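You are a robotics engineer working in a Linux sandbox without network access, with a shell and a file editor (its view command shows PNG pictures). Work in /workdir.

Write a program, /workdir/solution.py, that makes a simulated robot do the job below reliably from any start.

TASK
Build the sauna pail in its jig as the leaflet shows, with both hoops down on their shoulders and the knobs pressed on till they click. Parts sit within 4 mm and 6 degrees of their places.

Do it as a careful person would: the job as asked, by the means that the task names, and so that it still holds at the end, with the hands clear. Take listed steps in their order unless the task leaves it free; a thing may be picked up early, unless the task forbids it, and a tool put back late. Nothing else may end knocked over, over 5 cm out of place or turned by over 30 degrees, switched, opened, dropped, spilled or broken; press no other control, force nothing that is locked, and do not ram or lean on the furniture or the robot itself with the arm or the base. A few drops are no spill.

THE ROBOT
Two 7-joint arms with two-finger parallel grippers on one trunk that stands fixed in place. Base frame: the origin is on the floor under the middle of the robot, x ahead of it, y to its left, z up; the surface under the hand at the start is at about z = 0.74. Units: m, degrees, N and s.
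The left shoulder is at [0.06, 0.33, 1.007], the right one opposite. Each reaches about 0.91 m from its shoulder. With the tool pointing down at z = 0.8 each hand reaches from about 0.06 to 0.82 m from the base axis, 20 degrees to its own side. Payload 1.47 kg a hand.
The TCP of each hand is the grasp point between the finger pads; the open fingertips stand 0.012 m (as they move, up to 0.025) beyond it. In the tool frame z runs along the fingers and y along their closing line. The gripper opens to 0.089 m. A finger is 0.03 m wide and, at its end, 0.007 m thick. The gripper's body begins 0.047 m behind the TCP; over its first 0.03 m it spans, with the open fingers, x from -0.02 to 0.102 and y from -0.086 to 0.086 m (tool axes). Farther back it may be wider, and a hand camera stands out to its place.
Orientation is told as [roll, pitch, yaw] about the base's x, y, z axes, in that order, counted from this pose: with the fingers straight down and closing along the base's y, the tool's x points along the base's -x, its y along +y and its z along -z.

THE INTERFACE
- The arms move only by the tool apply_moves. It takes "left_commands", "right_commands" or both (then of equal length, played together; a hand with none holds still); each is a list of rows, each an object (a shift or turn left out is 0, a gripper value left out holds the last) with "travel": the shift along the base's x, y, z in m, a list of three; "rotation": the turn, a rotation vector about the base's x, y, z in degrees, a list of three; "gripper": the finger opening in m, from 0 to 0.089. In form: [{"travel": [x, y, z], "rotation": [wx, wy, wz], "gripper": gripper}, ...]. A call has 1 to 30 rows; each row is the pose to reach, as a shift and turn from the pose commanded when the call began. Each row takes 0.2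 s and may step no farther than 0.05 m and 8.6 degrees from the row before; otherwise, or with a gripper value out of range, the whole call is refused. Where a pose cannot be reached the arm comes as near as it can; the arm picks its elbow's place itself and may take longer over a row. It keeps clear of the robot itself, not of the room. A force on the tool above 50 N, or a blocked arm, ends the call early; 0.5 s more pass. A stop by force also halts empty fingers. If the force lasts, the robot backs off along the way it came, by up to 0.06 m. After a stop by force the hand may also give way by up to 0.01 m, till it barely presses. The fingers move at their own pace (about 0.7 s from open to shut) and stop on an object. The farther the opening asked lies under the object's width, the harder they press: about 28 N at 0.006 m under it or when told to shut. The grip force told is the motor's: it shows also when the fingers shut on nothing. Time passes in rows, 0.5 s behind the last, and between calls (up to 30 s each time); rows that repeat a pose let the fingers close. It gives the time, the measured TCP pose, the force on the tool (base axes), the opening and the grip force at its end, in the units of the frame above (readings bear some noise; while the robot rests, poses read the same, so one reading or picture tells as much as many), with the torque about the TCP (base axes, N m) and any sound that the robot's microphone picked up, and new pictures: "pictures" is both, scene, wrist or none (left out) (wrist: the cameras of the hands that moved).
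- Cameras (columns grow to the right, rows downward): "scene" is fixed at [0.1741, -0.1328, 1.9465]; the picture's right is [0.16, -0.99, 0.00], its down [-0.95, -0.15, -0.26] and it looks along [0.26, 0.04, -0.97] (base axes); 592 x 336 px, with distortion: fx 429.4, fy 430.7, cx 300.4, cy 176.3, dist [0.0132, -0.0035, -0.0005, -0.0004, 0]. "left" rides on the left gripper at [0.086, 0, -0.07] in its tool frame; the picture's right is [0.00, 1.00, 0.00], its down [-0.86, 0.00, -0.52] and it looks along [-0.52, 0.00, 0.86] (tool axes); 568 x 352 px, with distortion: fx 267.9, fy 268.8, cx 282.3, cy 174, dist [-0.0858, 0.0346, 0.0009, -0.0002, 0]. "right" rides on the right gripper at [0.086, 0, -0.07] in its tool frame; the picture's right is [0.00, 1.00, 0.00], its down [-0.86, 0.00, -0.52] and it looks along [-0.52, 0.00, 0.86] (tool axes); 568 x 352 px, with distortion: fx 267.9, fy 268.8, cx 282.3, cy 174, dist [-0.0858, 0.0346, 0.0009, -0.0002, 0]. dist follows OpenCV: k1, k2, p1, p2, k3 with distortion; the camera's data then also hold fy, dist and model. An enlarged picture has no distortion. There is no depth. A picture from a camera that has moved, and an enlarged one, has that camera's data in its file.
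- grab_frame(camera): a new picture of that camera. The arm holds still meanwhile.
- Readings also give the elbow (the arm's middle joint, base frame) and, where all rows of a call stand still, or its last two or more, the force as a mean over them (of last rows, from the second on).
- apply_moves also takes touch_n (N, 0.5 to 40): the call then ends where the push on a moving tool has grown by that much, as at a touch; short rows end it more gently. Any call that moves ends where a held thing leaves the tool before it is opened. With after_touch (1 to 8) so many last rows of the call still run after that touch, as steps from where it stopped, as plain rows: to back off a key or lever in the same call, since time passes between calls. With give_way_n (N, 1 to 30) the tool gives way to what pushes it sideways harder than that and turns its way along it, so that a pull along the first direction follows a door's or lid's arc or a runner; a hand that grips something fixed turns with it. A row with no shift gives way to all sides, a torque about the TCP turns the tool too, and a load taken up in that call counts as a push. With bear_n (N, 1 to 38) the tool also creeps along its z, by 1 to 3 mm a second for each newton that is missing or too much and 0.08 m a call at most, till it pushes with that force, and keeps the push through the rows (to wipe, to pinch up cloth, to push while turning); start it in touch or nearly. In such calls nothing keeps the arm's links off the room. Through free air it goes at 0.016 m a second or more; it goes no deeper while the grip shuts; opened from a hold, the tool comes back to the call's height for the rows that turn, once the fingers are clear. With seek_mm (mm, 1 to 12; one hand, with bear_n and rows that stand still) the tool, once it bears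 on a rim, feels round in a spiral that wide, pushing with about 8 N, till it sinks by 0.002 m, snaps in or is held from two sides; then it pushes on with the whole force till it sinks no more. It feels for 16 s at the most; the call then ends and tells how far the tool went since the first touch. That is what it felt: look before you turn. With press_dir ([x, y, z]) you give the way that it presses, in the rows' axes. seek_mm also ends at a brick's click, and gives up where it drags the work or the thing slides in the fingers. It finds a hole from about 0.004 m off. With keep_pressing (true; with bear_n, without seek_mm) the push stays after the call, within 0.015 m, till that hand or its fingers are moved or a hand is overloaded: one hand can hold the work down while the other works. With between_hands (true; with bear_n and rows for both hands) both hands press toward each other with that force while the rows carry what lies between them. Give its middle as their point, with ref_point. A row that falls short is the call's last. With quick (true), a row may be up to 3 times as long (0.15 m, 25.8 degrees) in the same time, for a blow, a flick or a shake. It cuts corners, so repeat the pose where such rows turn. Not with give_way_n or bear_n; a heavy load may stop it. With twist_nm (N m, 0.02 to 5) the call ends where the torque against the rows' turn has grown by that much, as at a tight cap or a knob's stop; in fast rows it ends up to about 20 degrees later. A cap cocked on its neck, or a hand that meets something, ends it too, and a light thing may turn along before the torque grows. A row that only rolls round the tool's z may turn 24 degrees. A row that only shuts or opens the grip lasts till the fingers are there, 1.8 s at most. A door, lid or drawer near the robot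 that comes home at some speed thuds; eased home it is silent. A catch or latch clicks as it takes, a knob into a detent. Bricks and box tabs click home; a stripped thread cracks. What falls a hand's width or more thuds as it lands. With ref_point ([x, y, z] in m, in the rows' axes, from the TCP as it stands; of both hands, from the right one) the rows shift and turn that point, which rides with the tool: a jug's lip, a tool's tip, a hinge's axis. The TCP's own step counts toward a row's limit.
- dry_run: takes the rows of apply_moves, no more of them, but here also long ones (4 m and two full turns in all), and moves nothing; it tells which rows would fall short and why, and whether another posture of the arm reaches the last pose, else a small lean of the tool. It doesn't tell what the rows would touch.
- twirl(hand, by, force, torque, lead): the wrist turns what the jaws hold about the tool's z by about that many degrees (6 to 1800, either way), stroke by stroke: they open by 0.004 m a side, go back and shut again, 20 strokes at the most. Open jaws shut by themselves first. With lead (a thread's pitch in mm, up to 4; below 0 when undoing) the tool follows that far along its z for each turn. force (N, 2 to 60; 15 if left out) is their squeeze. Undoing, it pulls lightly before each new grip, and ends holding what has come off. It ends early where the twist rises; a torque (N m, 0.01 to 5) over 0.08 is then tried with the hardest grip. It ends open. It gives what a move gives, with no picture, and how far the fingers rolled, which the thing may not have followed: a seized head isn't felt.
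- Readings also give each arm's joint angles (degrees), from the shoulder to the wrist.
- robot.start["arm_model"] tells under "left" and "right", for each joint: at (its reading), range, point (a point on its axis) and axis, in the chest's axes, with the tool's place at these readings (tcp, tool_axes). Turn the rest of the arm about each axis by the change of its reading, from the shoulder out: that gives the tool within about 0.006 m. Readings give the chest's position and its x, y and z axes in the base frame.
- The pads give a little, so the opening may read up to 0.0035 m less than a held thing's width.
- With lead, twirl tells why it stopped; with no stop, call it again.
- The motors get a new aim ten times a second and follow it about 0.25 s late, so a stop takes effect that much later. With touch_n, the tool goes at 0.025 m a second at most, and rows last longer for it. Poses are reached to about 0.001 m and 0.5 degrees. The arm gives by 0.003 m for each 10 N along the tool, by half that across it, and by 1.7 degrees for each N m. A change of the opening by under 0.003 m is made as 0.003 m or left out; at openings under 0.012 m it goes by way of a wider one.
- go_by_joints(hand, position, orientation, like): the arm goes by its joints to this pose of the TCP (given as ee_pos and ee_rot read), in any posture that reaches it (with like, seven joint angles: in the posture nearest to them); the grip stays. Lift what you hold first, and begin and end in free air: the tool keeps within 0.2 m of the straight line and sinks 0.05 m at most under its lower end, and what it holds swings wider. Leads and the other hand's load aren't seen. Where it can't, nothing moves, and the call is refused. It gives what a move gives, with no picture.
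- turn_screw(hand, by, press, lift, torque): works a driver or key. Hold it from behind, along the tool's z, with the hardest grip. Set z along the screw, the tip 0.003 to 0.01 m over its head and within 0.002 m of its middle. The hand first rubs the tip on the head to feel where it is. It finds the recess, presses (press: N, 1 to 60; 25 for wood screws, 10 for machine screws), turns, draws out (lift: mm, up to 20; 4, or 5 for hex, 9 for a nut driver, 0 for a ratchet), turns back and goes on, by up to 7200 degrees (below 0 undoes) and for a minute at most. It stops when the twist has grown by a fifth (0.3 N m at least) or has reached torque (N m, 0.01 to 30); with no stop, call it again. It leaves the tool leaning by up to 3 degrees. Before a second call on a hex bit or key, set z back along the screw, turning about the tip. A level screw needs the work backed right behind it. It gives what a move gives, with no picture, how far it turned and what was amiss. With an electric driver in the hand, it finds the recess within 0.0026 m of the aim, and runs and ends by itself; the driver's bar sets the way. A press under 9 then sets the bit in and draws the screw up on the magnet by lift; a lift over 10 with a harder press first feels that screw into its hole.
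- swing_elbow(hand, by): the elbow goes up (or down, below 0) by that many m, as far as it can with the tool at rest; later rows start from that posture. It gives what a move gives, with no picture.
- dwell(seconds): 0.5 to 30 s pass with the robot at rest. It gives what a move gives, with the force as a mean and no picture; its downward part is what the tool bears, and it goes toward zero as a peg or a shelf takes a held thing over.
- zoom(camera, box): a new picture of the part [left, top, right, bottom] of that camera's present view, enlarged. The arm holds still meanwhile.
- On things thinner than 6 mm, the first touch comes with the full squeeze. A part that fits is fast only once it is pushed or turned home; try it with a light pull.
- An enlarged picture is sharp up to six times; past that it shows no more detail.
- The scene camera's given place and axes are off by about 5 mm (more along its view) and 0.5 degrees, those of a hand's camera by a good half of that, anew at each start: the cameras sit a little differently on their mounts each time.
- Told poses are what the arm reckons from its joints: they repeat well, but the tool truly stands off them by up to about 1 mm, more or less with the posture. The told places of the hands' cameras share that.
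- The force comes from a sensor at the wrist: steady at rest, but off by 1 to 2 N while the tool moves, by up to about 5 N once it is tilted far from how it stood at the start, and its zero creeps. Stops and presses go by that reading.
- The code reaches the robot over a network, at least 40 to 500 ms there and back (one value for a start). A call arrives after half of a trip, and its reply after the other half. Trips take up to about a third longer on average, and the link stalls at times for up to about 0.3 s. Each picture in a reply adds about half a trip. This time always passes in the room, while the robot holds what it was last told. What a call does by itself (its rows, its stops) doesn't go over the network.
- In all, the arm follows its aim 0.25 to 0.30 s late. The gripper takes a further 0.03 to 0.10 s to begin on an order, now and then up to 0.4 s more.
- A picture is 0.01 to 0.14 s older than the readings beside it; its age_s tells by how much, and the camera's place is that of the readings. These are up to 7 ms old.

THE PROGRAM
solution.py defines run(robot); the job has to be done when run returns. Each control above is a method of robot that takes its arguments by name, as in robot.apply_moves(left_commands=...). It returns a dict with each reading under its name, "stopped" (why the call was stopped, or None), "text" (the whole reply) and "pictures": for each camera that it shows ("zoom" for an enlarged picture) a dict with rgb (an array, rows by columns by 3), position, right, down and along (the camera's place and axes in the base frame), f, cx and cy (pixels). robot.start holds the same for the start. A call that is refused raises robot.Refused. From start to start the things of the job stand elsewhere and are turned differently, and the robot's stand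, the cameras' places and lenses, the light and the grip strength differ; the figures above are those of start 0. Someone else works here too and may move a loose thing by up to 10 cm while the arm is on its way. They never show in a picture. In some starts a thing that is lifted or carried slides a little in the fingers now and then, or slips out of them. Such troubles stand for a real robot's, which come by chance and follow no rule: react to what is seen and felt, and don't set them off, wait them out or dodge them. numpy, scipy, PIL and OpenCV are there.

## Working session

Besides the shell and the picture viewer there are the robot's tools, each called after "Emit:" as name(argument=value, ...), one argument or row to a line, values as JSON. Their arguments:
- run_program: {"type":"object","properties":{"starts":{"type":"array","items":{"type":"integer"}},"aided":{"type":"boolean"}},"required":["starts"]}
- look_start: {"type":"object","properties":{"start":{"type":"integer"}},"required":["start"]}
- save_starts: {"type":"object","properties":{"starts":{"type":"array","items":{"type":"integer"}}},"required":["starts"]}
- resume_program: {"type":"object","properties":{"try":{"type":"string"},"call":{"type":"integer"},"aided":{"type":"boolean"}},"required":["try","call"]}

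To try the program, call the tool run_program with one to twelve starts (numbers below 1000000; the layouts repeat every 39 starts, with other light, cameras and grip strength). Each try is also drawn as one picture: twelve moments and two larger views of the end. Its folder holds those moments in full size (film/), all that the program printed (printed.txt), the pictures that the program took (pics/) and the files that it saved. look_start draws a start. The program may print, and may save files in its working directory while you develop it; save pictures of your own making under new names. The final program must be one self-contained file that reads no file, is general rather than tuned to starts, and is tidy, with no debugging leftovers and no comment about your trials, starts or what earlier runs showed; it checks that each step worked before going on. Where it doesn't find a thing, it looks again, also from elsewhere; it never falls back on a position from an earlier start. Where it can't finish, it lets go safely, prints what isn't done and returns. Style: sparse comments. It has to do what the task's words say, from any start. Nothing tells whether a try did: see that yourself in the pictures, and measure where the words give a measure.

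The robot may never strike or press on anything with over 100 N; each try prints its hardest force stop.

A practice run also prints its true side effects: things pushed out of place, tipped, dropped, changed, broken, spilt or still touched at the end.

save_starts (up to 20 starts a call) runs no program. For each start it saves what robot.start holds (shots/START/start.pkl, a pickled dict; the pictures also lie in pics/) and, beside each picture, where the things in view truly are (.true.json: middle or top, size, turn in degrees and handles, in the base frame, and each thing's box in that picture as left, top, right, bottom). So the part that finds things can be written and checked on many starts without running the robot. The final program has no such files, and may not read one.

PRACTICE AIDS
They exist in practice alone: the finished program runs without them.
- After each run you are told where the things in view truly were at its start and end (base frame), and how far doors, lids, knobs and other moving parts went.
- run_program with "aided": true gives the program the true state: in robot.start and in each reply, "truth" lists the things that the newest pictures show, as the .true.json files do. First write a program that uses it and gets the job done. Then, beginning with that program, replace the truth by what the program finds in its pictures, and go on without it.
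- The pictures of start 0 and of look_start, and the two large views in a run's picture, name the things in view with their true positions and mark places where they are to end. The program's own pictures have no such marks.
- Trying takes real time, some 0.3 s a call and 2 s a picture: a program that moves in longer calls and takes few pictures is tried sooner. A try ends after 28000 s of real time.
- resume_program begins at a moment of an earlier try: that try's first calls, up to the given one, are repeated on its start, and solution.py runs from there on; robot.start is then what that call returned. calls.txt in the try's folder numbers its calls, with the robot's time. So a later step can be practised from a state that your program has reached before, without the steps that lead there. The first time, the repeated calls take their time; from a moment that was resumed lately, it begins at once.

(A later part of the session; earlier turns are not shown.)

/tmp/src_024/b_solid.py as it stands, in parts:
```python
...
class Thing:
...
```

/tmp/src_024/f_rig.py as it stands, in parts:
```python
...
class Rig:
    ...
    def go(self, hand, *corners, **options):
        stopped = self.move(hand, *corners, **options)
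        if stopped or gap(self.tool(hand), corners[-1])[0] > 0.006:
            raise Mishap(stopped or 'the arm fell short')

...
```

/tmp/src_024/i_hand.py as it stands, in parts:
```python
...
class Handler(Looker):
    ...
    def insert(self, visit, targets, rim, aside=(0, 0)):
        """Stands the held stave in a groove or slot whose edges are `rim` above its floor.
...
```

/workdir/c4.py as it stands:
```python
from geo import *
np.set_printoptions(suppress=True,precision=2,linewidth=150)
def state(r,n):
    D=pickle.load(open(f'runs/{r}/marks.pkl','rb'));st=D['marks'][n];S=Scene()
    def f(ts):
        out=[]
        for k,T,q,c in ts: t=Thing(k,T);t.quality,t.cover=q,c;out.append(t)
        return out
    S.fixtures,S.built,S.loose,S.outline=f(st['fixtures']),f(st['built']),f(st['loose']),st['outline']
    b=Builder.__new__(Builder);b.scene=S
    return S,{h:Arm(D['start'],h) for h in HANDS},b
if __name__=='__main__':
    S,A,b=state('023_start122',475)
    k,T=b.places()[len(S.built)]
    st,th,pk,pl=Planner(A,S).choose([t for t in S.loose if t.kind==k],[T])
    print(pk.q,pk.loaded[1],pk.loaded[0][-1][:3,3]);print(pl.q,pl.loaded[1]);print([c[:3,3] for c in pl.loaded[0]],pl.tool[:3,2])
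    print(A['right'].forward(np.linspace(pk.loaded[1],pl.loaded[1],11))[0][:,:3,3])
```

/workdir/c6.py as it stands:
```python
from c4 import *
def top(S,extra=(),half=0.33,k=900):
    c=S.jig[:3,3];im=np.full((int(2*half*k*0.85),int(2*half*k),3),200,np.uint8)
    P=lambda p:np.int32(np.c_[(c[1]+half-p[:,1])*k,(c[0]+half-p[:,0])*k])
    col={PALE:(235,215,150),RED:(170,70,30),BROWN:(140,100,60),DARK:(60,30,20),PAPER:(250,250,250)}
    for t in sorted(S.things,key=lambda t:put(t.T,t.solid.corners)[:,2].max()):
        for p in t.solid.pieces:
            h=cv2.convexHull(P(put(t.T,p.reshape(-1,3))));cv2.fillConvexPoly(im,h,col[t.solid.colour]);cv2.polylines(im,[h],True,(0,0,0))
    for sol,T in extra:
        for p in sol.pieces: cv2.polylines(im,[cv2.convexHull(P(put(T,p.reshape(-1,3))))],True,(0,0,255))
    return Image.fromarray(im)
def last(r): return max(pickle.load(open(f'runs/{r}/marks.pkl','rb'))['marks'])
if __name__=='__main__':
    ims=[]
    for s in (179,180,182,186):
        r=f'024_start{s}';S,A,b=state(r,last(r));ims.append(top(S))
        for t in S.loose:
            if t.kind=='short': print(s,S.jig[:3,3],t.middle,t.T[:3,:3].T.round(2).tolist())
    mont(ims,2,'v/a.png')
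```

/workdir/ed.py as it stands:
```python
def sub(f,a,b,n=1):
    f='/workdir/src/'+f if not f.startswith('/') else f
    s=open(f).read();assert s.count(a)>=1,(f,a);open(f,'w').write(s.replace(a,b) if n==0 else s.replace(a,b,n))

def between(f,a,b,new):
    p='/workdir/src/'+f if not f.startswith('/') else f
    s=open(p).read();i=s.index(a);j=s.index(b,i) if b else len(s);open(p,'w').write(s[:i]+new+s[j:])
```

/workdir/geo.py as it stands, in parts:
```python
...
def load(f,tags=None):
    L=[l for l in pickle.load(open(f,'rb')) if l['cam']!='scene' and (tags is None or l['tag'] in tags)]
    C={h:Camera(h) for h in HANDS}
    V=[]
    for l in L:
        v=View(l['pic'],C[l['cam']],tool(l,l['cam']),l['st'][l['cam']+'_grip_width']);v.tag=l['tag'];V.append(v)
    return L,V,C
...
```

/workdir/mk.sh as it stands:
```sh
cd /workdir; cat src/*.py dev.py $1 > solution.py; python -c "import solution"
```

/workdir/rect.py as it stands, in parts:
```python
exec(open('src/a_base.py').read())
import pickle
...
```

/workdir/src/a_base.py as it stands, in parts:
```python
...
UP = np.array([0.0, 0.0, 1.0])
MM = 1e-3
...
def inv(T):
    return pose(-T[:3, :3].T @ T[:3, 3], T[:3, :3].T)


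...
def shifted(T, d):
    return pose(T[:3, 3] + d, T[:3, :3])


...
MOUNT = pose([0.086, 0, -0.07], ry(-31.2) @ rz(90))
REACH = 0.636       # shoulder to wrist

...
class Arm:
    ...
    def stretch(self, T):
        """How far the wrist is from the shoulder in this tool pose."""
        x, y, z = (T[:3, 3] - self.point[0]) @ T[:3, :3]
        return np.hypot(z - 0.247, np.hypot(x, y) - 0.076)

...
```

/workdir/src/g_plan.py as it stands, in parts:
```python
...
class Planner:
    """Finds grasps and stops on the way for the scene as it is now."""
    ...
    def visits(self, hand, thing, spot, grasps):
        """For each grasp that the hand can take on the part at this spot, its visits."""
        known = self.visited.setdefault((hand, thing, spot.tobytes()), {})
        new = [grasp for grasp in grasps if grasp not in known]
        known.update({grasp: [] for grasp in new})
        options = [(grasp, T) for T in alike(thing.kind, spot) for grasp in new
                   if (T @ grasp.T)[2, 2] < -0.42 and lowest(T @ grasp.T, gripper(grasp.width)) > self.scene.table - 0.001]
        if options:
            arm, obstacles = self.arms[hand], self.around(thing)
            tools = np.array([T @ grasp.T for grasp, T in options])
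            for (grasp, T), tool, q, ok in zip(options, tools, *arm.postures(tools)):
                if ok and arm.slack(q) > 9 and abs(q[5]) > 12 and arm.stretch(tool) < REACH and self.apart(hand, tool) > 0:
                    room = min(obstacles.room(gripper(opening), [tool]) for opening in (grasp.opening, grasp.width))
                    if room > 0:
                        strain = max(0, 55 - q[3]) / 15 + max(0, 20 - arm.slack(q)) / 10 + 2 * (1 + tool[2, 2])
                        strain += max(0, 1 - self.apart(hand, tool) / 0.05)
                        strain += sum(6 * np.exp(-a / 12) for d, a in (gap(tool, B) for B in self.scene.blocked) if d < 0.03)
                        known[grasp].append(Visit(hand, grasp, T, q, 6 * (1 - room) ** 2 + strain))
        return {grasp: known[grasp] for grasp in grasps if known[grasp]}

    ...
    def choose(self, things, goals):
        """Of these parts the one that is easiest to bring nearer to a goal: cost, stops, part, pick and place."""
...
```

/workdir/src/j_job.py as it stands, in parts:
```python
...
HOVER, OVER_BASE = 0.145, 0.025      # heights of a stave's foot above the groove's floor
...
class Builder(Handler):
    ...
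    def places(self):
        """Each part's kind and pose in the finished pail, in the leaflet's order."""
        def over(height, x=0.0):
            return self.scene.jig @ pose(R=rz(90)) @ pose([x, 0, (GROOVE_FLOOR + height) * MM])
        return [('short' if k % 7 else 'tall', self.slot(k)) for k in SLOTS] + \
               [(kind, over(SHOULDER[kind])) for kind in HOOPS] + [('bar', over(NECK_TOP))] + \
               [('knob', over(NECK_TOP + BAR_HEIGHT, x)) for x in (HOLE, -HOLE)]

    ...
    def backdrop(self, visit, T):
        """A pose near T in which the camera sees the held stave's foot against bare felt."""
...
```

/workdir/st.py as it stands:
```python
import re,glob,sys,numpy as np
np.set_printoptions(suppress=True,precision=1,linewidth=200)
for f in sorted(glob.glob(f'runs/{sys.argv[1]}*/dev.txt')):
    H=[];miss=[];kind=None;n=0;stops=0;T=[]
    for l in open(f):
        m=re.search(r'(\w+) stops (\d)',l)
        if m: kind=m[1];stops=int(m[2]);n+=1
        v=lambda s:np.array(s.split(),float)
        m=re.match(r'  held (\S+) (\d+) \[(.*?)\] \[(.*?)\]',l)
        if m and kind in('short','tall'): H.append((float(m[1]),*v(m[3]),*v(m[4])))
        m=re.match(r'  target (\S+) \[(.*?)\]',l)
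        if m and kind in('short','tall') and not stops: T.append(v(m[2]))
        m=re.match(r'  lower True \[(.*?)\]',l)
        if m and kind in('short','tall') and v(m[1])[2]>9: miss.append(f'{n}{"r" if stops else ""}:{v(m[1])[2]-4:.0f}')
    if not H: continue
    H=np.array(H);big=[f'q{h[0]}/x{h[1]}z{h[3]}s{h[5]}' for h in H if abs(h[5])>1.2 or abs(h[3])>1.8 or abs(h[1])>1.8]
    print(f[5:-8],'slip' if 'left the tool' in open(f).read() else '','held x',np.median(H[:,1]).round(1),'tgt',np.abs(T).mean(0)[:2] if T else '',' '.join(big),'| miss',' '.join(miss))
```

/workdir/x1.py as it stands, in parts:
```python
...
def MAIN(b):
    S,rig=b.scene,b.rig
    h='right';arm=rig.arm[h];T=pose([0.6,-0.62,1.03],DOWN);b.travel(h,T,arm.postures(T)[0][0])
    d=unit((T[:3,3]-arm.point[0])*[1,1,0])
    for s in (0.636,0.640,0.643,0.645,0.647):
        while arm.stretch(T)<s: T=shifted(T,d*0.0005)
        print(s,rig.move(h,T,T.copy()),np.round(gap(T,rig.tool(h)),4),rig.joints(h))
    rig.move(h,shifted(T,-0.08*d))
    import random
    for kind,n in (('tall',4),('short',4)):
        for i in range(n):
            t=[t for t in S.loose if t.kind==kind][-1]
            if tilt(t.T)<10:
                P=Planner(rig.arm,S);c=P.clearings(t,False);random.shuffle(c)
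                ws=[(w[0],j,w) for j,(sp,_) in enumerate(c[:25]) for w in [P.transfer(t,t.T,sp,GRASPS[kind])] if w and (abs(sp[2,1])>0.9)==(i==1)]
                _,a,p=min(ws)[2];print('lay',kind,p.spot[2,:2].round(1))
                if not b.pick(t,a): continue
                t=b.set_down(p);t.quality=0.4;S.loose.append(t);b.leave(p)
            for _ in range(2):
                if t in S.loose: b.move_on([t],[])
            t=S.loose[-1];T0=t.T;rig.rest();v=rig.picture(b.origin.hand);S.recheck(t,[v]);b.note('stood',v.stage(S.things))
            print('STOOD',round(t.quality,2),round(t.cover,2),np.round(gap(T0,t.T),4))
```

Emit:
resume_program(
  try="024_start173",
  call=177,
)

```text
start 173: the program ran to its end; ended at 404 s after 23 calls; force stops 0; side effects: stave is still touched; picture: runs/026_start173/film.png
truly, at the start (base frame, m): tall brown stave middle [0.599, -0.272, 0.839], turned 18.0 degrees; short pale stave middle [0.76, 0.116, 0.802], turned 31.0 degrees; short pale stave middle [0.474, 0.016, 0.802], turned 4.0 degrees; short pale stave middle [0.631, 0.078, 0.802], turned 21.0 degrees; short pale stave middle [0.479, -0.088, 0.802], turned -159.0 degrees; short pale stave middle [0.649, -0.133, 0.802], turned 151.0 degrees; short pale stave middle [0.699, -0.053, 0.802], turned -98.0 degrees; tall brown stave middle [0.748, 0.202, 0.839], turned -18.0 degrees; short pale stave middle [0.503, 0.348, 0.802], turned -25.0 degrees; short pale stave middle [0.429, 0.29, 0.802], turned -101.0 degrees; short pale stave middle [0.397, 0.083, 0.802], turned 177.0 degrees; short pale stave middle [0.411, 0.023, 0.802], turned -142.0 degrees; short pale stave middle [0.682, 0.064, 0.802], turned -25.0 degrees; short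 pale stave middle [0.52, 0.243, 0.746], turned 126.0 degrees; wide copper hoop middle [0.635, 0.326, 0.748], turned -90.0 degrees; narrow copper hoop middle [0.617, -0.481, 0.748], turned -172.0 degrees
truly, at the end (base frame, m): tall brown stave middle [0.519, -0.33, 1.1], turned 0.0 degrees; short pale stave middle [0.76, 0.116, 0.802], turned 31.0 degrees; short pale stave middle [0.474, 0.016, 0.802], turned 4.0 degrees; short pale stave middle [0.631, 0.078, 0.802], turned 21.0 degrees; short pale stave middle [0.479, -0.088, 0.802], turned -159.0 degrees; short pale stave middle [0.649, -0.133, 0.802], turned 151.0 degrees; short pale stave middle [0.699, -0.053, 0.802], turned -98.0 degrees; tall brown stave middle [0.578, 0.045, 0.85], turned 90.0 degrees; short pale stave middle [0.503, 0.348, 0.802], turned -25.0 degrees; short pale stave middle [0.429, 0.29, 0.802], turned -101.0 degrees; short pale stave middle [0.397, 0.083, 0.802], turned 177.0 degrees; short pale stave middle [0.411, 0.023, 0.802], turned -142.0 degrees; short pale stave middle [0.682, 0.064, 0.802], turned -25.0 degrees; short pale stave middle [0.52, 0.243, 0.746], turned 126.0 degrees; wide copper hoop middle [0.635, 0.326, 0.748], turned -90.0 degrees; narrow copper hoop middle [0.617, -0.481, 0.748], turned -172.0 degrees
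^
  File "solution.py", line 1896, in move_on
    self.scene.loose.append(self.set_down(place))
                            ~~~~~~~~~~~~~^^^^^^^
  File "solution.py", line 1862, in set_down
    self.carry(visit, 0.03)
    ~~~~~~~~~~^^^^^^^^^^^^^
  File "solution.py", line 1814, in carry
    self.rig.go(visit.hand, *[top] * (top[2, 3] > over[2, 3] + 0.01), over)
                             ~~~~~~^~~~~~~~~~~~~~~~~~~~~~~~~~~~~~~~~
TypeError: can't multiply sequence by non-int of type 'numpy.bool'

clock: 403.9
left_ee_pos: [0.2502, 0.5998, 1.1502]
left_ee_rot: [-0.2, 0.0, -40.2]
left_ft_force: [-0.4, 0.0, 0.1]
left_wrist_torque: [-0.01, -0.06, -0.01]
left_grip_width: 0.0173
left_finger_force: 0.0
left_joint angles: [-53.8, -25.8, -0.8, 111.4, -0.3, 94.6, 85.4]
left_elbow: [0.012, 0.2649, 1.294]
right_ee_pos: [0.5407, -0.3305, 1.0729]
right_ee_rot: [0.1, -28.8, 179.9]
right_ft_force: [-0.1, -0.1, -0.4]
right_wrist_torque: [0.02, 0.01, -0.01]
right_grip_width: 0.0356
right_finger_force: 27.
[]
  grip 0.0356 [-0.38 -0.17  0.14] [0.0006 0.428 ]
clock 403.9 cpu 2 MB 190
```

```bash
cd /workdir; cut -c1-200 runs/026*/dev.txt | grep -v '  grip'
```

```text
0.636 None [0.0011 0.5742] [-27.3  41.2  -2.1  47.8   1.5  90.7 150.7]
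0.64 None [0.0003 0.1733] [-27.4  44.9  -2.2  41.4   1.6  93.8 151.3]
0.643 None [0.0005 0.1733] [-27.4  47.1  -2.2  37.7   1.6  95.4 151.3]
0.645 None [0.0004 0.1733] [-27.6  48.9  -2.1  34.4   1.7  96.8 151.3]
0.647 None [0.0006 0.6405] [-27.2  49.   -2.4  34.3   1.4  96.3 151.4]
@185  tall stops 1 right [ 0.478 -0.336  0.749] tilt 88 tool 58 29 w 36 2.1 0.2 10.1 to [ 0.517 -0.33   0.74 ]
  pick 0.8 3.04 [0.0013 0.9353]
```

```bash
cd /workdir; python - <<'E'
from ed import sub,between
sub('i_hand.py','''self.rig.go(visit.hand, *[top] * (top[2, 3] > over[2, 3] + 0.01), over)''','''self.rig.go(visit.hand, *([top, over] if top[2, 3] > over[2, 3] + 0.01 else [over]))''')
sub('g_plan.py','and arm.stretch(tool) < REACH and self.apart','and q[3] > 35 and self.apart')
sub('a_base.py','REACH = 0.636','REACH = 0.638')
between('/workdir/x1.py',"    h='right'","    import random","")
E
sh mk.sh x1.py
```

```text
(no output)
```

Emit:
resume_program(
  try="024_start173",
  call=177,
)

```text
start 173: the program ran to its end; ended at 454 s after 52 calls; force stops 0; side effects: none; picture: runs/027_start173/film.png
truly, at the start (base frame, m): tall brown stave middle [0.599, -0.272, 0.839], turned 18.0 degrees; short pale stave middle [0.76, 0.116, 0.802], turned 31.0 degrees; short pale stave middle [0.474, 0.016, 0.802], turned 4.0 degrees; short pale stave middle [0.631, 0.078, 0.802], turned 21.0 degrees; short pale stave middle [0.479, -0.088, 0.802], turned -159.0 degrees; short pale stave middle [0.649, -0.133, 0.802], turned 151.0 degrees; short pale stave middle [0.699, -0.053, 0.802], turned -98.0 degrees; tall brown stave middle [0.748, 0.202, 0.839], turned -18.0 degrees; short pale stave middle [0.503, 0.348, 0.802], turned -25.0 degrees;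 short pale stave middle [0.429, 0.29, 0.802], turned -101.0 degrees; short pale stave middle [0.397, 0.083, 0.802], turned 177.0 degrees; short pale stave middle [0.411, 0.023, 0.802], turned -142.0 degrees; short pale stave middle [0.682, 0.064, 0.802], turned -25.0 degrees; short pale stave middle [0.52, 0.243, 0.746], turned 126.0 degrees; wide copper hoop middle [0.635, 0.326, 0.748], turned -90.0 degrees; narrow copper hoop middle [0.617, -0.481, 0.748], turned -172.0 degrees
truly, at the end (base frame, m): tall brown stave middle [0.722, -0.331, 0.756], turned 133.0 degrees; short pale stave middle [0.76, 0.116, 0.802], turned 31.0 degrees; short pale stave middle [0.474, 0.016, 0.802], turned 4.0 degrees; short pale stave middle [0.631, 0.078, 0.802], turned 21.0 degrees; short pale stave middle [0.479, -0.088, 0.802], turned -159.0 degrees; short pale stave middle [0.649, -0.133, 0.802], turned 151.0 degrees; short pale stave middle [0.699, -0.053, 0.802], turned -98.0 degrees; tall brown stave middle [0.578, 0.045, 0.85], turned 90.0 degrees; short pale stave middle [0.503, 0.348, 0.802], turned -25.0 degrees; short pale stave middle [0.429, 0.29, 0.802], turned -101.0 degrees; short pale stave middle [0.397, 0.083, 0.802], turned 177.0 degrees; short pale stave middle [0.682, 0.064, 0.802], turned -25.0 degrees; short pale stave middle [0.52, 0.243, 0.746], turned 126.0 degrees; wide copper hoop middle [0.635, 0.326, 0.748], turned -90.0 degrees; narrow copper hoop middle [0.617, -0.481, 0.748], turned -172.0 degrees; pail handle bar middle [0.388, 0.273, 0.747], turned 82.0 degrees
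 visit.hand, self.aim(thing, visit)
                                                               ~~~~~~~~^^^^^^^^^^^^^^
  File "solution.py", line 1778, in aim
    views, planned = self.approach(visit), thing.T
                     ~~~~~~~~~~~~~^^^^^^^
  File "solution.py", line 1753, in approach
    return views + [self.glance(visit.hand)]
                    ~~~~~~~~~~~^^^^^^^^^^^^
  File "solution.py", line 1726, in glance
    raise Mishap(change)
<run_path>.Mishap: something has turned up

taken
[]
@223  tall stops 1 right [ 0.721 -0.33   0.757] tilt 90 tool 58 32 w 9 0.9 0.3 7.5 to [ 0.517 -0.33   0.74 ]
clock 453.3 cpu 4 MB 191
```

```bash
cd /workdir; cut -c1-200 runs/027*/dev.txt | grep -v '  grip'
```

```text
@177  tall stops 1 right [ 0.478 -0.336  0.749] tilt 88 tool 58 29 w 36 2.1 0.2 10.1 to [ 0.517 -0.33   0.74 ]
  pick 0.8 3.04 [0.0014 0.9049]
  held 0.71 0 [-0.5  0.1  0.4] [0.1 1.  0.2]
  lower True [-0.3  0.   6.6]
STOOD 0.75 2.61 [0.0004 1.4543]
lay tall [-0. -1.]
  pick 0.73 2.99 [0.0019 0.8624]
  lower True [ 0.4 -4.8  0.1]
@223  tall stops 1 right [ 0.721 -0.33   0.757] tilt 90 tool 58 32 w 9 0.9 0.3 7.5 to [ 0.517 -0.33   0.74 ]
```

```bash
cd /workdir; sh mk.sh; export OMP_NUM_THREADS=1; python t8.py 024_start182; cat > /tmp/a.py <<'E'
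import sys;sys.path.insert(0,'/workdir')
from c6 import *
r='024_start156'
for n in sorted(pickle.load(open(f'runs/{r}/marks.pkl','rb'))['marks'])[1:14]:
    S,A,b=state(r,n);k,T=b.places()[len(S.built)]
    c=Planner(A,S).choose([t for t in S.loose if t.kind==k],[T]);v=c[4];S.loose.remove(c[2])
    b.rig=type('R',(),{})();b.rig.arm=A;b.held=Thing(k,inv(v.grasp.T));b.origin=v;t0=time.time()
    H=shifted(T,HOVER*UP);print(((inv(H)@b.backdrop(v,H))[:2,3]/MM).round(),round(time.time()-t0,1),end='; ')
E
python /tmp/a.py
```

```text
024_start182 26 [ 0.58 -0.13] 14s s2:1r/t90/g48,42/1,1/0s s12:1r/t0/g15,14/0,0/1s s13:2r/t88/g19,18/0,0/4s s13:1r/t88/g46,41/1,0/1s
[45.  0.] 0.0; [25. 20.] 0.1; [ 25. -45.] 0.0; [45. 45.] 0.0; [45.  0.] 0.0; [45.  0.] 0.0; [60. 45.] 0.0; [ 45. -20.] 0.0; [45. 45.] 0.0; [ 35. -45.] 0.0; [45. -0.] 0.0; [45.  0.] 0.0; [45. -0.] 0.0; 
```

Emit:
run_program(
  starts=[218,221,225,196,207,211,220],
  aided=true,
)

```text
start 218: the program ran to its end; ended at 1746 s after 1086 calls; force stops 0; side effects: none; picture: runs/028_start218/film.png
truly, at the start (base frame, m): tall brown stave middle [0.533, -0.441, 0.839], turned 119.0 degrees; short pale stave middle [0.647, -0.449, 0.802], turned 164.0 degrees; short pale stave middle [0.433, -0.431, 0.802], turned 106.0 degrees; short pale stave middle [0.293, -0.384, 0.802], turned -14.0 degrees; short pale stave middle [0.453, -0.303, 0.749], turned 178.0 degrees; short pale stave middle [0.663, -0.237, 0.802], turned 131.0 degrees; short pale stave middle [0.318, -0.456, 0.802], turned 15.0 degrees; tall brown stave middle [0.628, -0.152, 0.839], turned -6.0 degrees; short pale stave middle [0.302, -0.151, 0.802], turned 148.0 degrees; short pale stave middle [0.639, 0.109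, 0.802], turned -163.0 degrees; short pale stave middle [0.286, 0.154, 0.802], turned 176.0 degrees; short pale stave middle [0.359, -0.293, 0.802], turned -157.0 degrees; short pale stave middle [0.487, -0.067, 0.802], turned -114.0 degrees; short pale stave middle [0.281, -0.227, 0.802], turned 36.0 degrees; wide copper hoop middle [0.517, 0.142, 0.748], turned -90.0 degrees; narrow copper hoop middle [0.563, -0.632, 0.748], turned 53.0 degrees
truly, at the end (base frame, m): tall brown stave middle [0.48, -0.105, 0.849], turned 90.0 degrees; short pale stave middle [0.514, -0.248, 0.812], turned -64.0 degrees; short pale stave middle [0.554, -0.162, 0.812], turned 13.0 degrees; short pale stave middle [0.422, -0.229, 0.812], turned -141.0 degrees; short pale stave middle [0.406, -0.198, 0.812], turned -167.0 degrees; short pale stave middle [0.54, -0.227, 0.812], turned -38.0 degrees; short pale stave middle [0.513, -0.112, 0.813], turned 65.0 degrees; tall brown stave middle [0.481, -0.256, 0.85], turned -89.0 degrees; short pale stave middle [0.448, -0.249, 0.812], turned -115.0 degrees; short pale stave middle [0.539, -0.132, 0.812], turned 39.0 degrees; short pale stave middle [0.447, -0.113, 0.812], turned 116.0 degrees; short pale stave middle [0.554, -0.196, 0.812], turned -13.0 degrees; short pale stave middle [0.407, -0.164, 0.812], turned 167.0 degrees; short pale stave middle [0.421, -0.133, 0.812], turned 142.0 degrees; wide copper hoop middle [0.48, -0.18, 0.788], turned -169.0 degrees; narrow copper hoop middle [0.48, -0.181, 0.854], turned -95.0 degrees
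[('no way was found to bring a short stave to th', 1), ('stopped in row 5 (left hand): the held thing ', 1), ('stopped in row 6 (left hand): the held thing ', 1)]
The pail is built.
clock 1745.7 cpu 100 MB 518

start 221: the program ran to its end; ended at 1376 s after 718 calls; force stops 0; side effects: none; picture: runs/028_start221/film.png
truly, at the start (base frame, m): tall brown stave middle [0.746, -0.246, 0.839], turned -157.0 degrees; short pale stave middle [0.442, -0.258, 0.802], turned 133.0 degrees; short pale stave middle [0.396, -0.137, 0.802], turned -26.0 degrees; short pale stave middle [0.567, -0.011, 0.802], turned 77.0 degrees; short pale stave middle [0.639, -0.013, 0.802], turned -109.0 degrees; short pale stave middle [0.706, -0.222, 0.757], turned -171.0 degrees; short pale stave middle [0.642, -0.363, 0.749], turned 159.0 degrees; tall brown stave middle [0.655, 0.093, 0.839], turned -90.0 degrees; short pale stave middle [0.387, 0.082, 0.802], turned 57.0 degrees; short pale stave middle [0.72, -0.058, 0.802], turned -88.0 degrees; short pale stave middle [0.581, 0.088, 0.802], turned -70.0 degrees; short pale stave middle [0.773, -0.131, 0.802], turned -176.0 degrees; short pale stave middle [0.492, 0.141, 0.802], turned -14.0 degrees; short pale stave middle [0.417, -0.191, 0.802], turned 72.0 degrees; wide copper hoop middle [0.729, 0.278, 0.748], turned 142.0 degrees; narrow copper hoop middle [0.623, -0.548, 0.748], turned -166.0 degrees
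truly, at the end (base frame, m): tall brown stave middle [0.581, -0.206, 0.849], turned -89.0 degrees; short pale stave middle [0.654, -0.113, 0.812], turned 12.0 degrees; short pale stave middle [0.617, -0.049, 0.813], turned 65.0 degrees; short pale stave middle [0.567, -0.011, 0.802], turned 77.0 degrees; short pale stave middle [0.649, -0.076, 0.813], turned 39.0 degrees; short pale stave middle [0.546, -0.062, 0.813], turned 116.0 degrees; short pale stave middle [0.642, -0.363, 0.749], turned 159.0 degrees; tall brown stave middle [0.58, -0.061, 0.85], turned 91.0 degrees; short pale stave middle [0.614, -0.199, 0.813], turned -64.0 degrees; short pale stave middle [0.72, -0.058, 0.802], turned -88.0 degrees; short pale stave middle [0.548, -0.2, 0.813], turned -115.0 degrees; short pale stave middle [0.773, -0.131, 0.802], turned -176.0 degrees; short pale stave middle [0.64, -0.177, 0.812], turned -38.0 degrees; short pale stave middle [0.654, -0.147, 0.813], turned -13.0 degrees; wide copper hoop middle [0.729, 0.278, 0.748], turned 142.0 degrees; narrow copper hoop middle [0.623, -0.548, 0.748], turned -166.0 degrees
[('something has turned up.', 6)]
Not in place: tall stave, short stave, short stave, short stave, short stave, short stave, wide hoop, narrow hoop, handle bar, knob, knob.
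clock 1375.0 cpu 110 MB 518

start 225: the program ran to its end; ended at 1735 s after 865 calls; force stops 0; side effects: none; picture: runs/028_start225/film.png
truly, at the start (base frame, m): tall brown stave middle [0.48, -0.246, 0.839], turned -39.0 degrees; short pale stave middle [0.559, 0.106, 0.802], turned -118.0 degrees; short pale stave middle [0.589, -0.23, 0.802], turned -56.0 degrees; short pale stave middle [0.247, -0.215, 0.802], turned -58.0 degrees; short pale stave middle [0.249, 0.046, 0.802], turned -77.0 degrees; short pale stave middle [0.265, -0.376, 0.802], turned 100.0 degrees; short pale stave middle [0.403, -0.214, 0.802], turned -133.0 degrees; tall brown stave middle [0.592, -0.039, 0.839], turned -149.0 degrees; short pale stave middle [0.323, -0.04, 0.802], turned 161.0 degrees; short pale stave middle [0.603, 0.188, 0.802], turned -153.0 degrees; short pale stave middle [0.295, -0.101, 0.749], turned 8.0 degrees; short pale stave middle [0.355, 0.246, 0.802], turned 119.0 degrees; short pale stave middle [0.323, 0.109, 0.802], turned -105.0 degrees; short pale stave middle [0.242, 0.278, 0.802], turned -21.0 degrees; wide copper hoop middle [0.536, 0.373, 0.748], turned 24.0 degrees; narrow copper hoop middle [0.401, -0.448, 0.748], turned 86.0 degrees
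truly, at the end (base frame, m): tall brown stave middle [0.43, -0.055, 0.849], turned -90.0 degrees; short pale stave middle [0.489, 0.067, 0.812], turned 39.0 degrees; short pale stave middle [0.463, -0.048, 0.812], turned -64.0 degrees; short pale stave middle [0.372, -0.027, 0.812], turned -141.0 degrees; short pale stave middle [0.489, -0.028, 0.812], turned -39.0 degrees; short pale stave middle [0.397, -0.048, 0.812], turned -116.0 degrees; short pale stave middle [0.504, 0.037, 0.812], turned 13.0 degrees; tall brown stave middle [0.431, 0.096, 0.849], turned 90.0 degrees; short pale stave middle [0.464, 0.088, 0.812], turned 65.0 degrees; short pale stave middle [0.504, 0.004, 0.812], turned -13.0 degrees; short pale stave middle [0.357, 0.003, 0.812], turned -167.0 degrees; short pale stave middle [0.372, 0.068, 0.812], turned 141.0 degrees; short pale stave middle [0.398, 0.089, 0.812], turned 116.0 degrees; short pale stave middle [0.356, 0.038, 0.812], turned 166.0 degrees; wide copper hoop middle [0.43, 0.021, 0.788], turned -138.0 degrees; narrow copper hoop middle [0.43, 0.021, 0.854], turned -123.0 degrees
[]
The pail is built.
clock 1734.6 cpu 64 MB 518

start 196: the program ran to its end; ended at 2368 s after 1200 calls; force stops 0; side effects: none; picture: runs/028_start196/film.png
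truly, at the start (base frame, m): tall brown stave middle [0.43, -0.235, 0.839], turned -112.0 degrees; short pale stave middle [0.3, -0.377, 0.802], turned -128.0 degrees; short pale stave middle [0.653, -0.173, 0.802], turned 172.0 degrees; short pale stave middle [0.658, -0.076, 0.802], turned -3.0 degrees; short pale stave middle [0.588, -0.028, 0.802], turned -42.0 degrees; short pale stave middle [0.357, -0.464, 0.802], turned 88.0 degrees; short pale stave middle [0.432, -0.476, 0.802], turned -44.0 degrees; tall brown stave middle [0.5, -0.089, 0.784], turned 67.0 degrees; short pale stave middle [0.57, -0.047, 0.757], turned 24.0 degrees; short pale stave middle [0.663, 0.086, 0.802], turned -95.0 degrees; short pale stave middle [0.382, -0.02, 0.802], turned 154.0 degrees; short pale stave middle [0.377, 0.253, 0.802], turned -136.0 degrees; short pale stave middle [0.299, 0.124, 0.802], turned -146.0 degrees; short pale stave middle [0.301, -0.181, 0.802], turned -174.0 degrees; wide copper hoop middle [0.594, 0.254, 0.748], turned -14.0 degrees; narrow copper hoop middle [0.591, -0.466, 0.748], turned -105.0 degrees
truly, at the end (base frame, m): tall brown stave middle [0.48, -0.055, 0.85], turned 89.0 degrees; short pale stave middle [0.514, -0.198, 0.812], turned -64.0 degrees; short pale stave middle [0.539, -0.083, 0.813], turned 39.0 degrees; short pale stave middle [0.512, -0.062, 0.813], turned 64.0 degrees; short pale stave middle [0.448, -0.061, 0.813], turned 115.0 degrees; short pale stave middle [0.449, -0.199, 0.812], turned -115.0 degrees; short pale stave middle [0.422, -0.179, 0.813], turned -141.0 degrees; tall brown stave middle [0.481, -0.206, 0.849], turned -89.0 degrees; short pale stave middle [0.407, -0.112, 0.813], turned 167.0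 degrees; short pale stave middle [0.422, -0.082, 0.812], turned 141.0 degrees; short pale stave middle [0.554, -0.113, 0.813], turned 13.0 degrees; short pale stave middle [0.554, -0.146, 0.813], turned -12.0 degrees; short pale stave middle [0.173, -0.074, 0.063], turned -171.0 degrees; short pale stave middle [0.54, -0.178, 0.812], turned -38.0 degrees; wide copper hoop middle [0.594, 0.254, 0.748], turned -14.0 degrees; narrow copper hoop middle [0.591, -0.466, 0.748], turned -105.0 degrees
[('a short stave is gone.', 1), ('no short stave is in sight.', 6)]
Not in place: short stave, wide hoop, narrow hoop, handle bar, knob, knob.
clock 2367.2 cpu 250 MB 582

start 207: the program ran to its end; ended at 1703 s after 857 calls; force stops 0; side effects: none; picture: runs/028_start207/film.png
truly, at the start (base frame, m): tall brown stave middle [0.359, -0.366, 0.839], turned 16.0 degrees; short pale stave middle [0.34, -0.557, 0.802], turned -162.0 degrees; short pale stave middle [0.543, -0.066, 0.802], turned 155.0 degrees; short pale stave middle [0.327, -0.243, 0.802], turned 73.0 degrees; short pale stave middle [0.253, -0.168, 0.802], turned -49.0 degrees; short pale stave middle [0.613, -0.353, 0.802], turned 30.0 degrees; short pale stave middle [0.484, -0.355, 0.802], turned -81.0 degrees; tall brown stave middle [0.283, 0.177, 0.839], turned -165.0 degrees; short pale stave middle [0.617, -0.127, 0.802], turned 110.0 degrees; short pale stave middle [0.581, -0.167, 0.802], turned 84.0 degrees; short pale stave middle [0.25, -0.095, 0.802], turned -28.0 degrees; short pale stave middle [0.589, -0.011, 0.802], turned -70.0 degrees; short pale stave middle [0.298, -0.053, 0.749], turned -87.0 degrees; short pale stave middle [0.529, -0.006, 0.765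], turned -93.0 degrees; wide copper hoop middle [0.543, 0.257, 0.748], turned -95.0 degrees; narrow copper hoop middle [0.544, -0.548, 0.748], turned 94.0 degrees
truly, at the end (base frame, m): tall brown stave middle [0.431, -0.054, 0.85], turned 89.0 degrees; short pale stave middle [0.371, -0.083, 0.812], turned 141.0 degrees; short pale stave middle [0.464, -0.062, 0.813], turned 63.0 degrees; short pale stave middle [0.397, -0.198, 0.812], turned -116.0 degrees; short pale stave middle [0.463, -0.199, 0.812], turned -64.0 degrees; short pale stave middle [0.504, -0.147, 0.812], turned -13.0 degrees; short pale stave middle [0.489, -0.177, 0.812], turned -39.0 degrees; tall brown stave middle [0.43, -0.205, 0.849], turned -90.0 degrees; short pale stave middle [0.371, -0.177, 0.813], turned -142.0 degrees; short pale stave middle [0.397, -0.062, 0.812], turned 115.0 degrees; short pale stave middle [0.489, -0.084, 0.812], turned 38.0 degrees; short pale stave middle [0.356, -0.113, 0.812], turned 167.0 degrees; short pale stave middle [0.503, -0.114, 0.812], turned 12.0 degrees; short pale stave middle [0.356, -0.147, 0.812], turned -167.0 degrees; wide copper hoop middle [0.429, -0.13, 0.788], turned -114.0 degrees; narrow copper hoop middle [0.431, -0.13, 0.854], turned 88.0 degrees
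[]
The pail is built.
clock 1702.4 cpu 61 MB 519

start 211: the program ran to its end; ended at 941 s after 456 calls; force stops 0; side effects: none; picture: runs/028_start211/film.png
truly, at the start (base frame, m): tall brown stave middle [0.765, -0.093, 0.745], turned 74.0 degrees; short pale stave middle [0.571, -0.107, 0.802], turned -111.0 degrees; short pale stave middle [0.483, -0.073, 0.802], turned 84.0 degrees; short pale stave middle [0.646, -0.093, 0.802], turned 80.0 degrees; short pale stave middle [0.388, -0.317, 0.802], turned 108.0 degrees; short pale stave middle [0.386, -0.162, 0.802], turned -103.0 degrees; short pale stave middle [0.367, 0.112, 0.749], turned -75.0 degrees; tall brown stave middle [0.429, 0.244, 0.839], turned 81.0 degrees; short pale stave middle [0.416, 0.408, 0.802], turned 157.0 degrees; short pale stave middle [0.386, 0.026, 0.749], turned -5.0 degrees; short pale stave middle [0.733, -0.106, 0.749], turned 114.0 degrees; short pale stave middle [0.747, 0.089, 0.802], turned 41.0 degrees; short pale stave middle [0.532, 0.496, 0.749], turned -127.0 degrees; short pale stave middle [0.497, 0.133, 0.802], turned -11.0 degrees; wide copper hoop middle [0.617, 0.366, 0.748], turned 91.0 degrees; narrow copper hoop middle [0.708, -0.307, 0.748], turned 80.0 degrees
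truly, at the end (base frame, m): tall brown stave middle [0.765, -0.093, 0.745], turned 74.0 degrees; short pale stave middle [0.571, -0.107, 0.802], turned -111.0 degrees; short pale stave middle [0.483, -0.073, 0.802], turned 84.0 degrees; short pale stave middle [0.62, -0.32, 0.803], turned 1.0 degrees; short pale stave middle [0.388, -0.317, 0.802], turned 108.0 degrees; short pale stave middle [0.386, -0.162, 0.802], turned -103.0 degrees; short pale stave middle [0.367, 0.112, 0.749], turned -75.0 degrees; tall brown stave middle [0.58, 0.095, 0.85], turned 90.0 degrees; short pale stave middle [0.416, 0.408, 0.802], turned 157.0 degrees; short pale stave middle [0.581, -0.439, 0.803], turned 45.0 degrees; short pale stave middle [0.733, -0.106, 0.749], turned 114.0 degrees; short pale stave middle [0.46, -0.24, 0.803], turned 1.0 degrees; short pale stave middle [0.532, 0.496, 0.749], turned -127.0 degrees; short pale stave middle [0.497, 0.133, 0.802], turned -11.0 degrees; wide copper hoop middle [0.617, 0.366, 0.748], turned 91.0 degrees; narrow copper hoop middle [0.62, -0.321, 0.748], turned 166.0 degrees
[('no way was found to bring a tall stave to the', 6)]
hort stave, short stave, short stave, short stave, short stave, short stave, short stave, short stave, wide hoop, narrow hoop, handle bar, knob, knob.
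clock 941.1 cpu 174 MB 519

start 220: the program ran to its end; ended at 1709 s after 969 calls; force stops 0; side effects: none; picture: runs/028_start220/film.png
truly, at the start (base frame, m): tall brown stave middle [0.573, -0.227, 0.764], turned -67.0 degrees; short pale stave middle [0.446, -0.383, 0.802], turned -41.0 degrees; short pale stave middle [0.576, -0.363, 0.802], turned 52.0 degrees; short pale stave middle [0.58, -0.446, 0.802], turned 72.0 degrees; short pale stave middle [0.281, -0.429, 0.802], turned 41.0 degrees; short pale stave middle [0.641, -0.42, 0.802], turned 11.0 degrees; short pale stave middle [0.614, -0.172, 0.802], turned -139.0 degrees; tall brown stave middle [0.64, 0.159, 0.839], turned -136.0 degrees; short pale stave middle [0.279, 0.041, 0.802], turned 93.0 degrees; short pale stave middle [0.613, -0.02, 0.802], turned 1.0 degrees; short pale stave middle [0.366, -0.031, 0.802], turned -143.0 degrees; short pale stave middle [0.28, -0.168, 0.802], turned 74.0 degrees; short pale stave middle [0.347, 0.16, 0.802], turned -51.0 degrees; short pale stave middle [0.47, 0.137, 0.802], turned 124.0 degrees; wide copper hoop middle [0.484, 0.267, 0.748], turned 7.0 degrees; narrow copper hoop middle [0.43, -0.567, 0.748], turned 155.0 degrees
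truly, at the end (base frame, m): tall brown stave middle [0.48, -0.205, 0.849], turned -90.0 degrees; short pale stave middle [0.553, -0.147, 0.812], turned -12.0 degrees; short pale stave middle [0.553, -0.113, 0.812], turned 14.0 degrees; short pale stave middle [0.447, -0.198, 0.812], turned -115.0 degrees; short pale stave middle [0.405, -0.114, 0.812], turned 167.0 degrees; short pale stave middle [0.446, -0.062, 0.812], turned 116.0 degrees; short pale stave middle [0.406, -0.147, 0.812], turned -167.0 degrees; tall brown stave middle [0.48, -0.055, 0.85], turned 90.0 degrees; short pale stave middle [0.512, -0.062, 0.813], turned 64.0 degrees; short pale stave middle [0.42, -0.084, 0.812], turned 142.0 degrees; short pale stave middle [0.539, -0.176, 0.812], turned -38.0 degrees; short pale stave middle [0.421, -0.177, 0.812], turned -141.0 degrees; short pale stave middle [0.513, -0.198, 0.812], turned -64.0 degrees; short pale stave middle [0.538, -0.083, 0.812], turned 39.0 degrees; wide copper hoop middle [0.479, -0.131, 0.788], turned -47.0 degrees; narrow copper hoop middle [0.48, -0.131, 0.854], turned -56.0 degrees
[('something has turned up.', 1), ('stopped in row 5 (left hand): the held thing ', 1)]
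The pail is built.
clock 1708.2 cpu 99 MB 519
```

```bash
cd /workdir; python st.py '028' | cut -c1-250
```

```text
028_start196  held x -0.4 tgt [0.4 0.4] q0.52/x-0.2z0.3s1.8 | miss 
028_start207  held x -0.8 tgt [0.5 0.5] q0.59/x-5.0z1.7s0.8 q0.55/x-3.7z0.9s0.1 | miss 
028_start211  held x -1.3 tgt [0.2 0.7] q0.43/x-1.7z9.2s0.4 | miss 
028_start218 slip held x -0.4 tgt [0.4 0.5] q0.69/x-0.4z-0.3s-1.4 q0.46/x-1.9z1.4s0.2 | miss 
028_start220 slip held x -0.6 tgt [0.2 0.8]  | miss 
028_start221  held x 0.1 tgt [0.2 0.4] q0.34/x0.6z0.2s-7.3 q0.34/x0.3z-1.1s-9.8 q0.45/x2.7z1.0s-1.4 | miss 10:21
028_start225  held x -0.2 tgt [0.8 0.4]  | miss 
```

```bash
cd /workdir; grep -v '  grip\|  pick' runs/028_start221/dev.txt | cut -c1-200 | sed -n '14,75p'; echo; grep -v '  grip\|  pick\|  held\|  target\|  placed\|stops 0\|  lower' runs/028_start196/dev.txt | cut -c1-250 | head; echo;  grep -v '  grip\|  held\|  target\|  placed\|stops 0\|  lower' runs/028_start211/dev.txt | cut -c1-350 | head -14
```

```text
@150  short stops 1 right [ 0.705 -0.222  0.756] tilt 89 tool 47 42 w 15 0.6 0.9 9.9 to [0.556 0.373 0.74 ]
  held 0.36 0 [ 0.6 -0.2  1.1] [-0.2 -0.2  0.1]
  lower True [0.2 0.2 6.1]
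@174  short stops 0 right [ 0.395 -0.137  0.802] tilt 0 tool 20 20 w 12 0.1 1.0 1.9 to [ 0.609 -0.069  0.75 ]
  held 0.65 0 [0.3 0.  0.2] [ 0.1  0.  -0.5]
  target 0.77 [-0.3  0.6 -0. ]
  lower False [-1.1  0.  -0.5]
  lower True [0.2 0.3 4.2]
  placed 0.5 [-0.1  0.2  0.1] [-0.4 -0.1 -0.6]
@204  short stops 0 right [0.387 0.082 0.802] tilt 0 tool 20 20 w 12 0.1 1.0 1.9 to [ 0.609 -0.192  0.75 ]
  held 0.58 0 [-0.5 -0.1 -1.4] [-0.   0.8 -0.2]
  target 0.63 [-0.2  0.1 -0. ]
  lower False [-0.4  0.2 -0.8]
  lower True [0.1 0.3 4.7]
  placed 0.56 [ 0.6  0.2 -0. ] [ 0.1 -0.1 -0.5]
@234  short stops 0 right [ 0.639 -0.014  0.803] tilt 0 tool 2 2 w 12 0.0 0.0 0.0 to [ 0.633 -0.088  0.75 ]
  held 0.64 0 [-1.4 -0.1 -0.7] [-0.3 -0.9  0.6]
  target 0.69 [-0.1  0.7 -0. ]
  lower False [0.6 0.5 0. ]
  lower False [-0.2 -0.2  2.9]
  placed 0.53 [-0.2  0.2  0.1] [-1.  -0.2  0.1]
@266  short stops 0 right [0.492 0.141 0.802] tilt 0 tool 2 2 w 12 0.0 0.0 0.0 to [ 0.633 -0.173  0.75 ]
  held 0.6 0 [ 0.2 -0.1 -0.6] [-0.5 -0.4 -0.3]
  target 0.58 [-0.   0.6 -0. ]
  lower False [ 0.4  0.4 -0.4]
  lower True [0.  0.3 4.1]
  placed 0.34 [ 0.3  0.6 -0.1] [ 0.3 -0.2 -0. ]
@297  short stops 0 right [ 0.441 -0.258  0.802] tilt 0 tool 2 2 w 12 0.0 0.0 0.0 to [ 0.646 -0.115  0.75 ]
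  held 0.67 0 [-0.7 -0.1  0.5] [-0.  -0.3  0.3]
  target 0.64 [-0.2  0.4 -0. ]
  lower False [-0.6  0.1 -1.1]
  lower True [0.5 1.  4. ]
  placed 0.42 [ 0.   0.1 -0. ] [-0.8  0.3 -0.5]
@328  short stops 0 right [ 0.416 -0.191  0.803] tilt 0 tool 2 2 w 12 0.0 0.0 0.0 to [ 0.646 -0.146  0.75 ]
  held 0.66 0 [ 0.1 -0.2  0.4] [-0.5  0.3  0.1]
  target 0.61 [-0.2  0.6 -0. ]
  lower False [ 0.3  0.4 -0.1]
  lower True [ 0.1 -0.   4.3]
  placed 0.4 [-0.2 -0.1  0.2] [ 0.2 -0.2 -0.3]
@358  short stops 0 left [0.56  0.369 0.802] tilt 0 tool 20 20 w 12 0.1 1.0 1.9 to [ 0.55  -0.069  0.75 ]
  held 0.29 0 [0.1 0.1 1.8] [-0.5 -1.   0.8]
  target 0.43 [-0.   0.2 -0. ]
  lower False [ 1.7  0.5 -0.3]
  held 0.34 2 [ 0.6 -0.1  0.2] [-0.8 -7.3  0.2]
  target 0.42 [-0.3  0.1 -0. ]
  lower False [ 0.3 -0.1 -1. ]
  held 0.34 2 [ 0.3  0.1 -1.1] [ 0.4 -9.8 -0.6]
  target 0.42 [-0.1 -0.2 -0. ]
  lower False [ 0.   0.9 -0.2]
  lower True [-0.3 -0.5 25.2]
  lower False [ 0.  -0.2 -0.6]
  placed 0.53 [0.2 0.2 0. ] [-0.6  0.1 -0.2]
@410  short stops 0 left [0.58  0.087 0.802] tilt 0 tool 20 20 w 12 0.1 1.0 1.9 to [ 0.55  -0.192  0.75 ]
  held 0.45 0 [2.7 0.7 1. ] [ 0.  -1.4  1.2]
  target 0.52 [-0.5  0.7 -0. ]
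  lower False [ 0.5 -0.2 -0.9]
  lower True [0.6 0.3 3.9]
  placed 0.51 [-0.3  0.1 -0.2] [-1.   0.2  0.7]
@441  short stops 0 right [ 0.72  -0.058  0.803] tilt 0 tool 5 5 w 12 0.2 0.3 0.7 to [ 0.526 -0.088  0.75 ]
Looking again: something has turned up.
@449 stock stock 10 built; missing [] [('short', [0.64, -0.363, 0.749], 88, 0.49, 2.99)]
@500  short stops 0 left [ 0.567 -0.012  0.803] tilt 0 tool 10 10 w 12 0.0 0.0 0.5 to [ 0.526 -0.088  0.75 ]

@0 stock stock 0 built; missing [] [('short', [0.57, -0.048, 0.756], 90, 0.55, 2.74), ('tall', [0.5, -0.09, 0.783], 82, 0.59, 3.0)]
@85  tall stops 1 left [ 0.5   -0.09   0.783] tilt 82 tool 40 41 w 36 1.1 0.5 9.4 to [0.376 0.129 0.74 ]
@112  short stops 2 left [ 0.57  -0.048  0.756] tilt 90 tool 20 20 w 12 1.5 0.1 17.8 to [0.431 0.09  0.757]
Looking again: a short stave is gone.
@135 stock missing ['short']
stock 0 built; missing ['short'] [('short', [0.478, 0.13, 0.756], 90, 0.59, 2.95), ('tall', [0.274, 0.141, 0.748], 88, 0.58, 2.21)]
@266  tall stops 2 left [0.274 0.141 0.748] tilt 88 tool 2 2 w 36 0.0 0.0 15.1 to [0.501 0.508 0.74 ]
@285  tall stops 1 left [0.501 0.409 0.749] tilt 88 tool 46 41 w 36 0.6 0.5 8.1 to [0.376 0.129 0.74 ]
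@650  short stops 1 left [0.478 0.13  0.756] tilt 90 tool 58 32 w 12 0.9 0.3 7.6 to [0.375 0.129 0.74 ]
Looking again: no short stave is in sight.

@0 stock stock 0 built; missing [] [('short', [0.386, 0.026, 0.748], 88, 0.53, 2.2), ('short', [0.732, -0.105, 0.748], 88, 0.53, 2.94), ('short', [0.531, 0.496, 0.749], 88, 0.55, 2.92), ('tall', [0.765, -0.093, 0.743], 94, 0.46, 3.0), ('short', [0.366, 0.112, 0.748], 88, 0.47, 1.43)]
@85  short stops 1 right [0.386 0.026 0.748] tilt 88 tool 34 53 w 34 0.9 0.8 9.8 to [ 0.575 -0.444  0.74 ]
  pick 0.69 2.67 [0.0013 1.4046]
  pick 0.75 2.41 [0.0012 0.9258]
@138  @138  @138  @138  narrow stops 1 right [ 0.707 -0.306  0.748] tilt 0 tool 0 0 w 4 0.0 0.0 5.0 to [ 0.619 -0.32   0.74 ]
  pick 0.46 2.63 [0.0003 0.0487]
@158  @158  @158  @158  short stops 1 left [0.747 0.089 0.802] tilt 0 tool 10 10 w 12 0.0 0.0 5.5 to [ 0.454 -0.24   0.74 ]
  pick 0.59 2.23 [0.0006 1.0126]
@181  @181  @181  @181  short stops 1 right [ 0.645 -0.093  0.802] tilt 0 tool 2 3 w 12 0.0 0.0 5.0 to [ 0.614 -0.32   0.74 ]
  pick 0.66 2.93 [0.0007 0.6384]
@206  @206  @206  Looking again: no way was found to bring a tall stave to the jig.
@206 stock stock 1 built; missing [] [('short', [0.366, 0.112, 0.748], 88, 0.48, 1.47), ('short', [0.732, -0.105, 0.748], 88, 0.53, 2.92), ('short', [0.531, 0.497, 0.749], 88, 0.54, 2.91), ('tall', [0.764, -0.093, 0.744], 94, 0.45, 2.99)]
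@257  @257  @257  Looking again: no way was found to bring a tall stave to the jig.
@257 stock stock 1 built; missing [] [('short', [0.732, -0.105, 0.748], 88, 0.53, 2.96), ('short', [0.366, 0.112, 0.748], 88, 0.5, 1.48), ('short', [0.531, 0.497, 0.748], 88, 0.54, 2.89), ('tall', [0.765, -0.093, 0.744], 94, 0.44, 2.96)]
```

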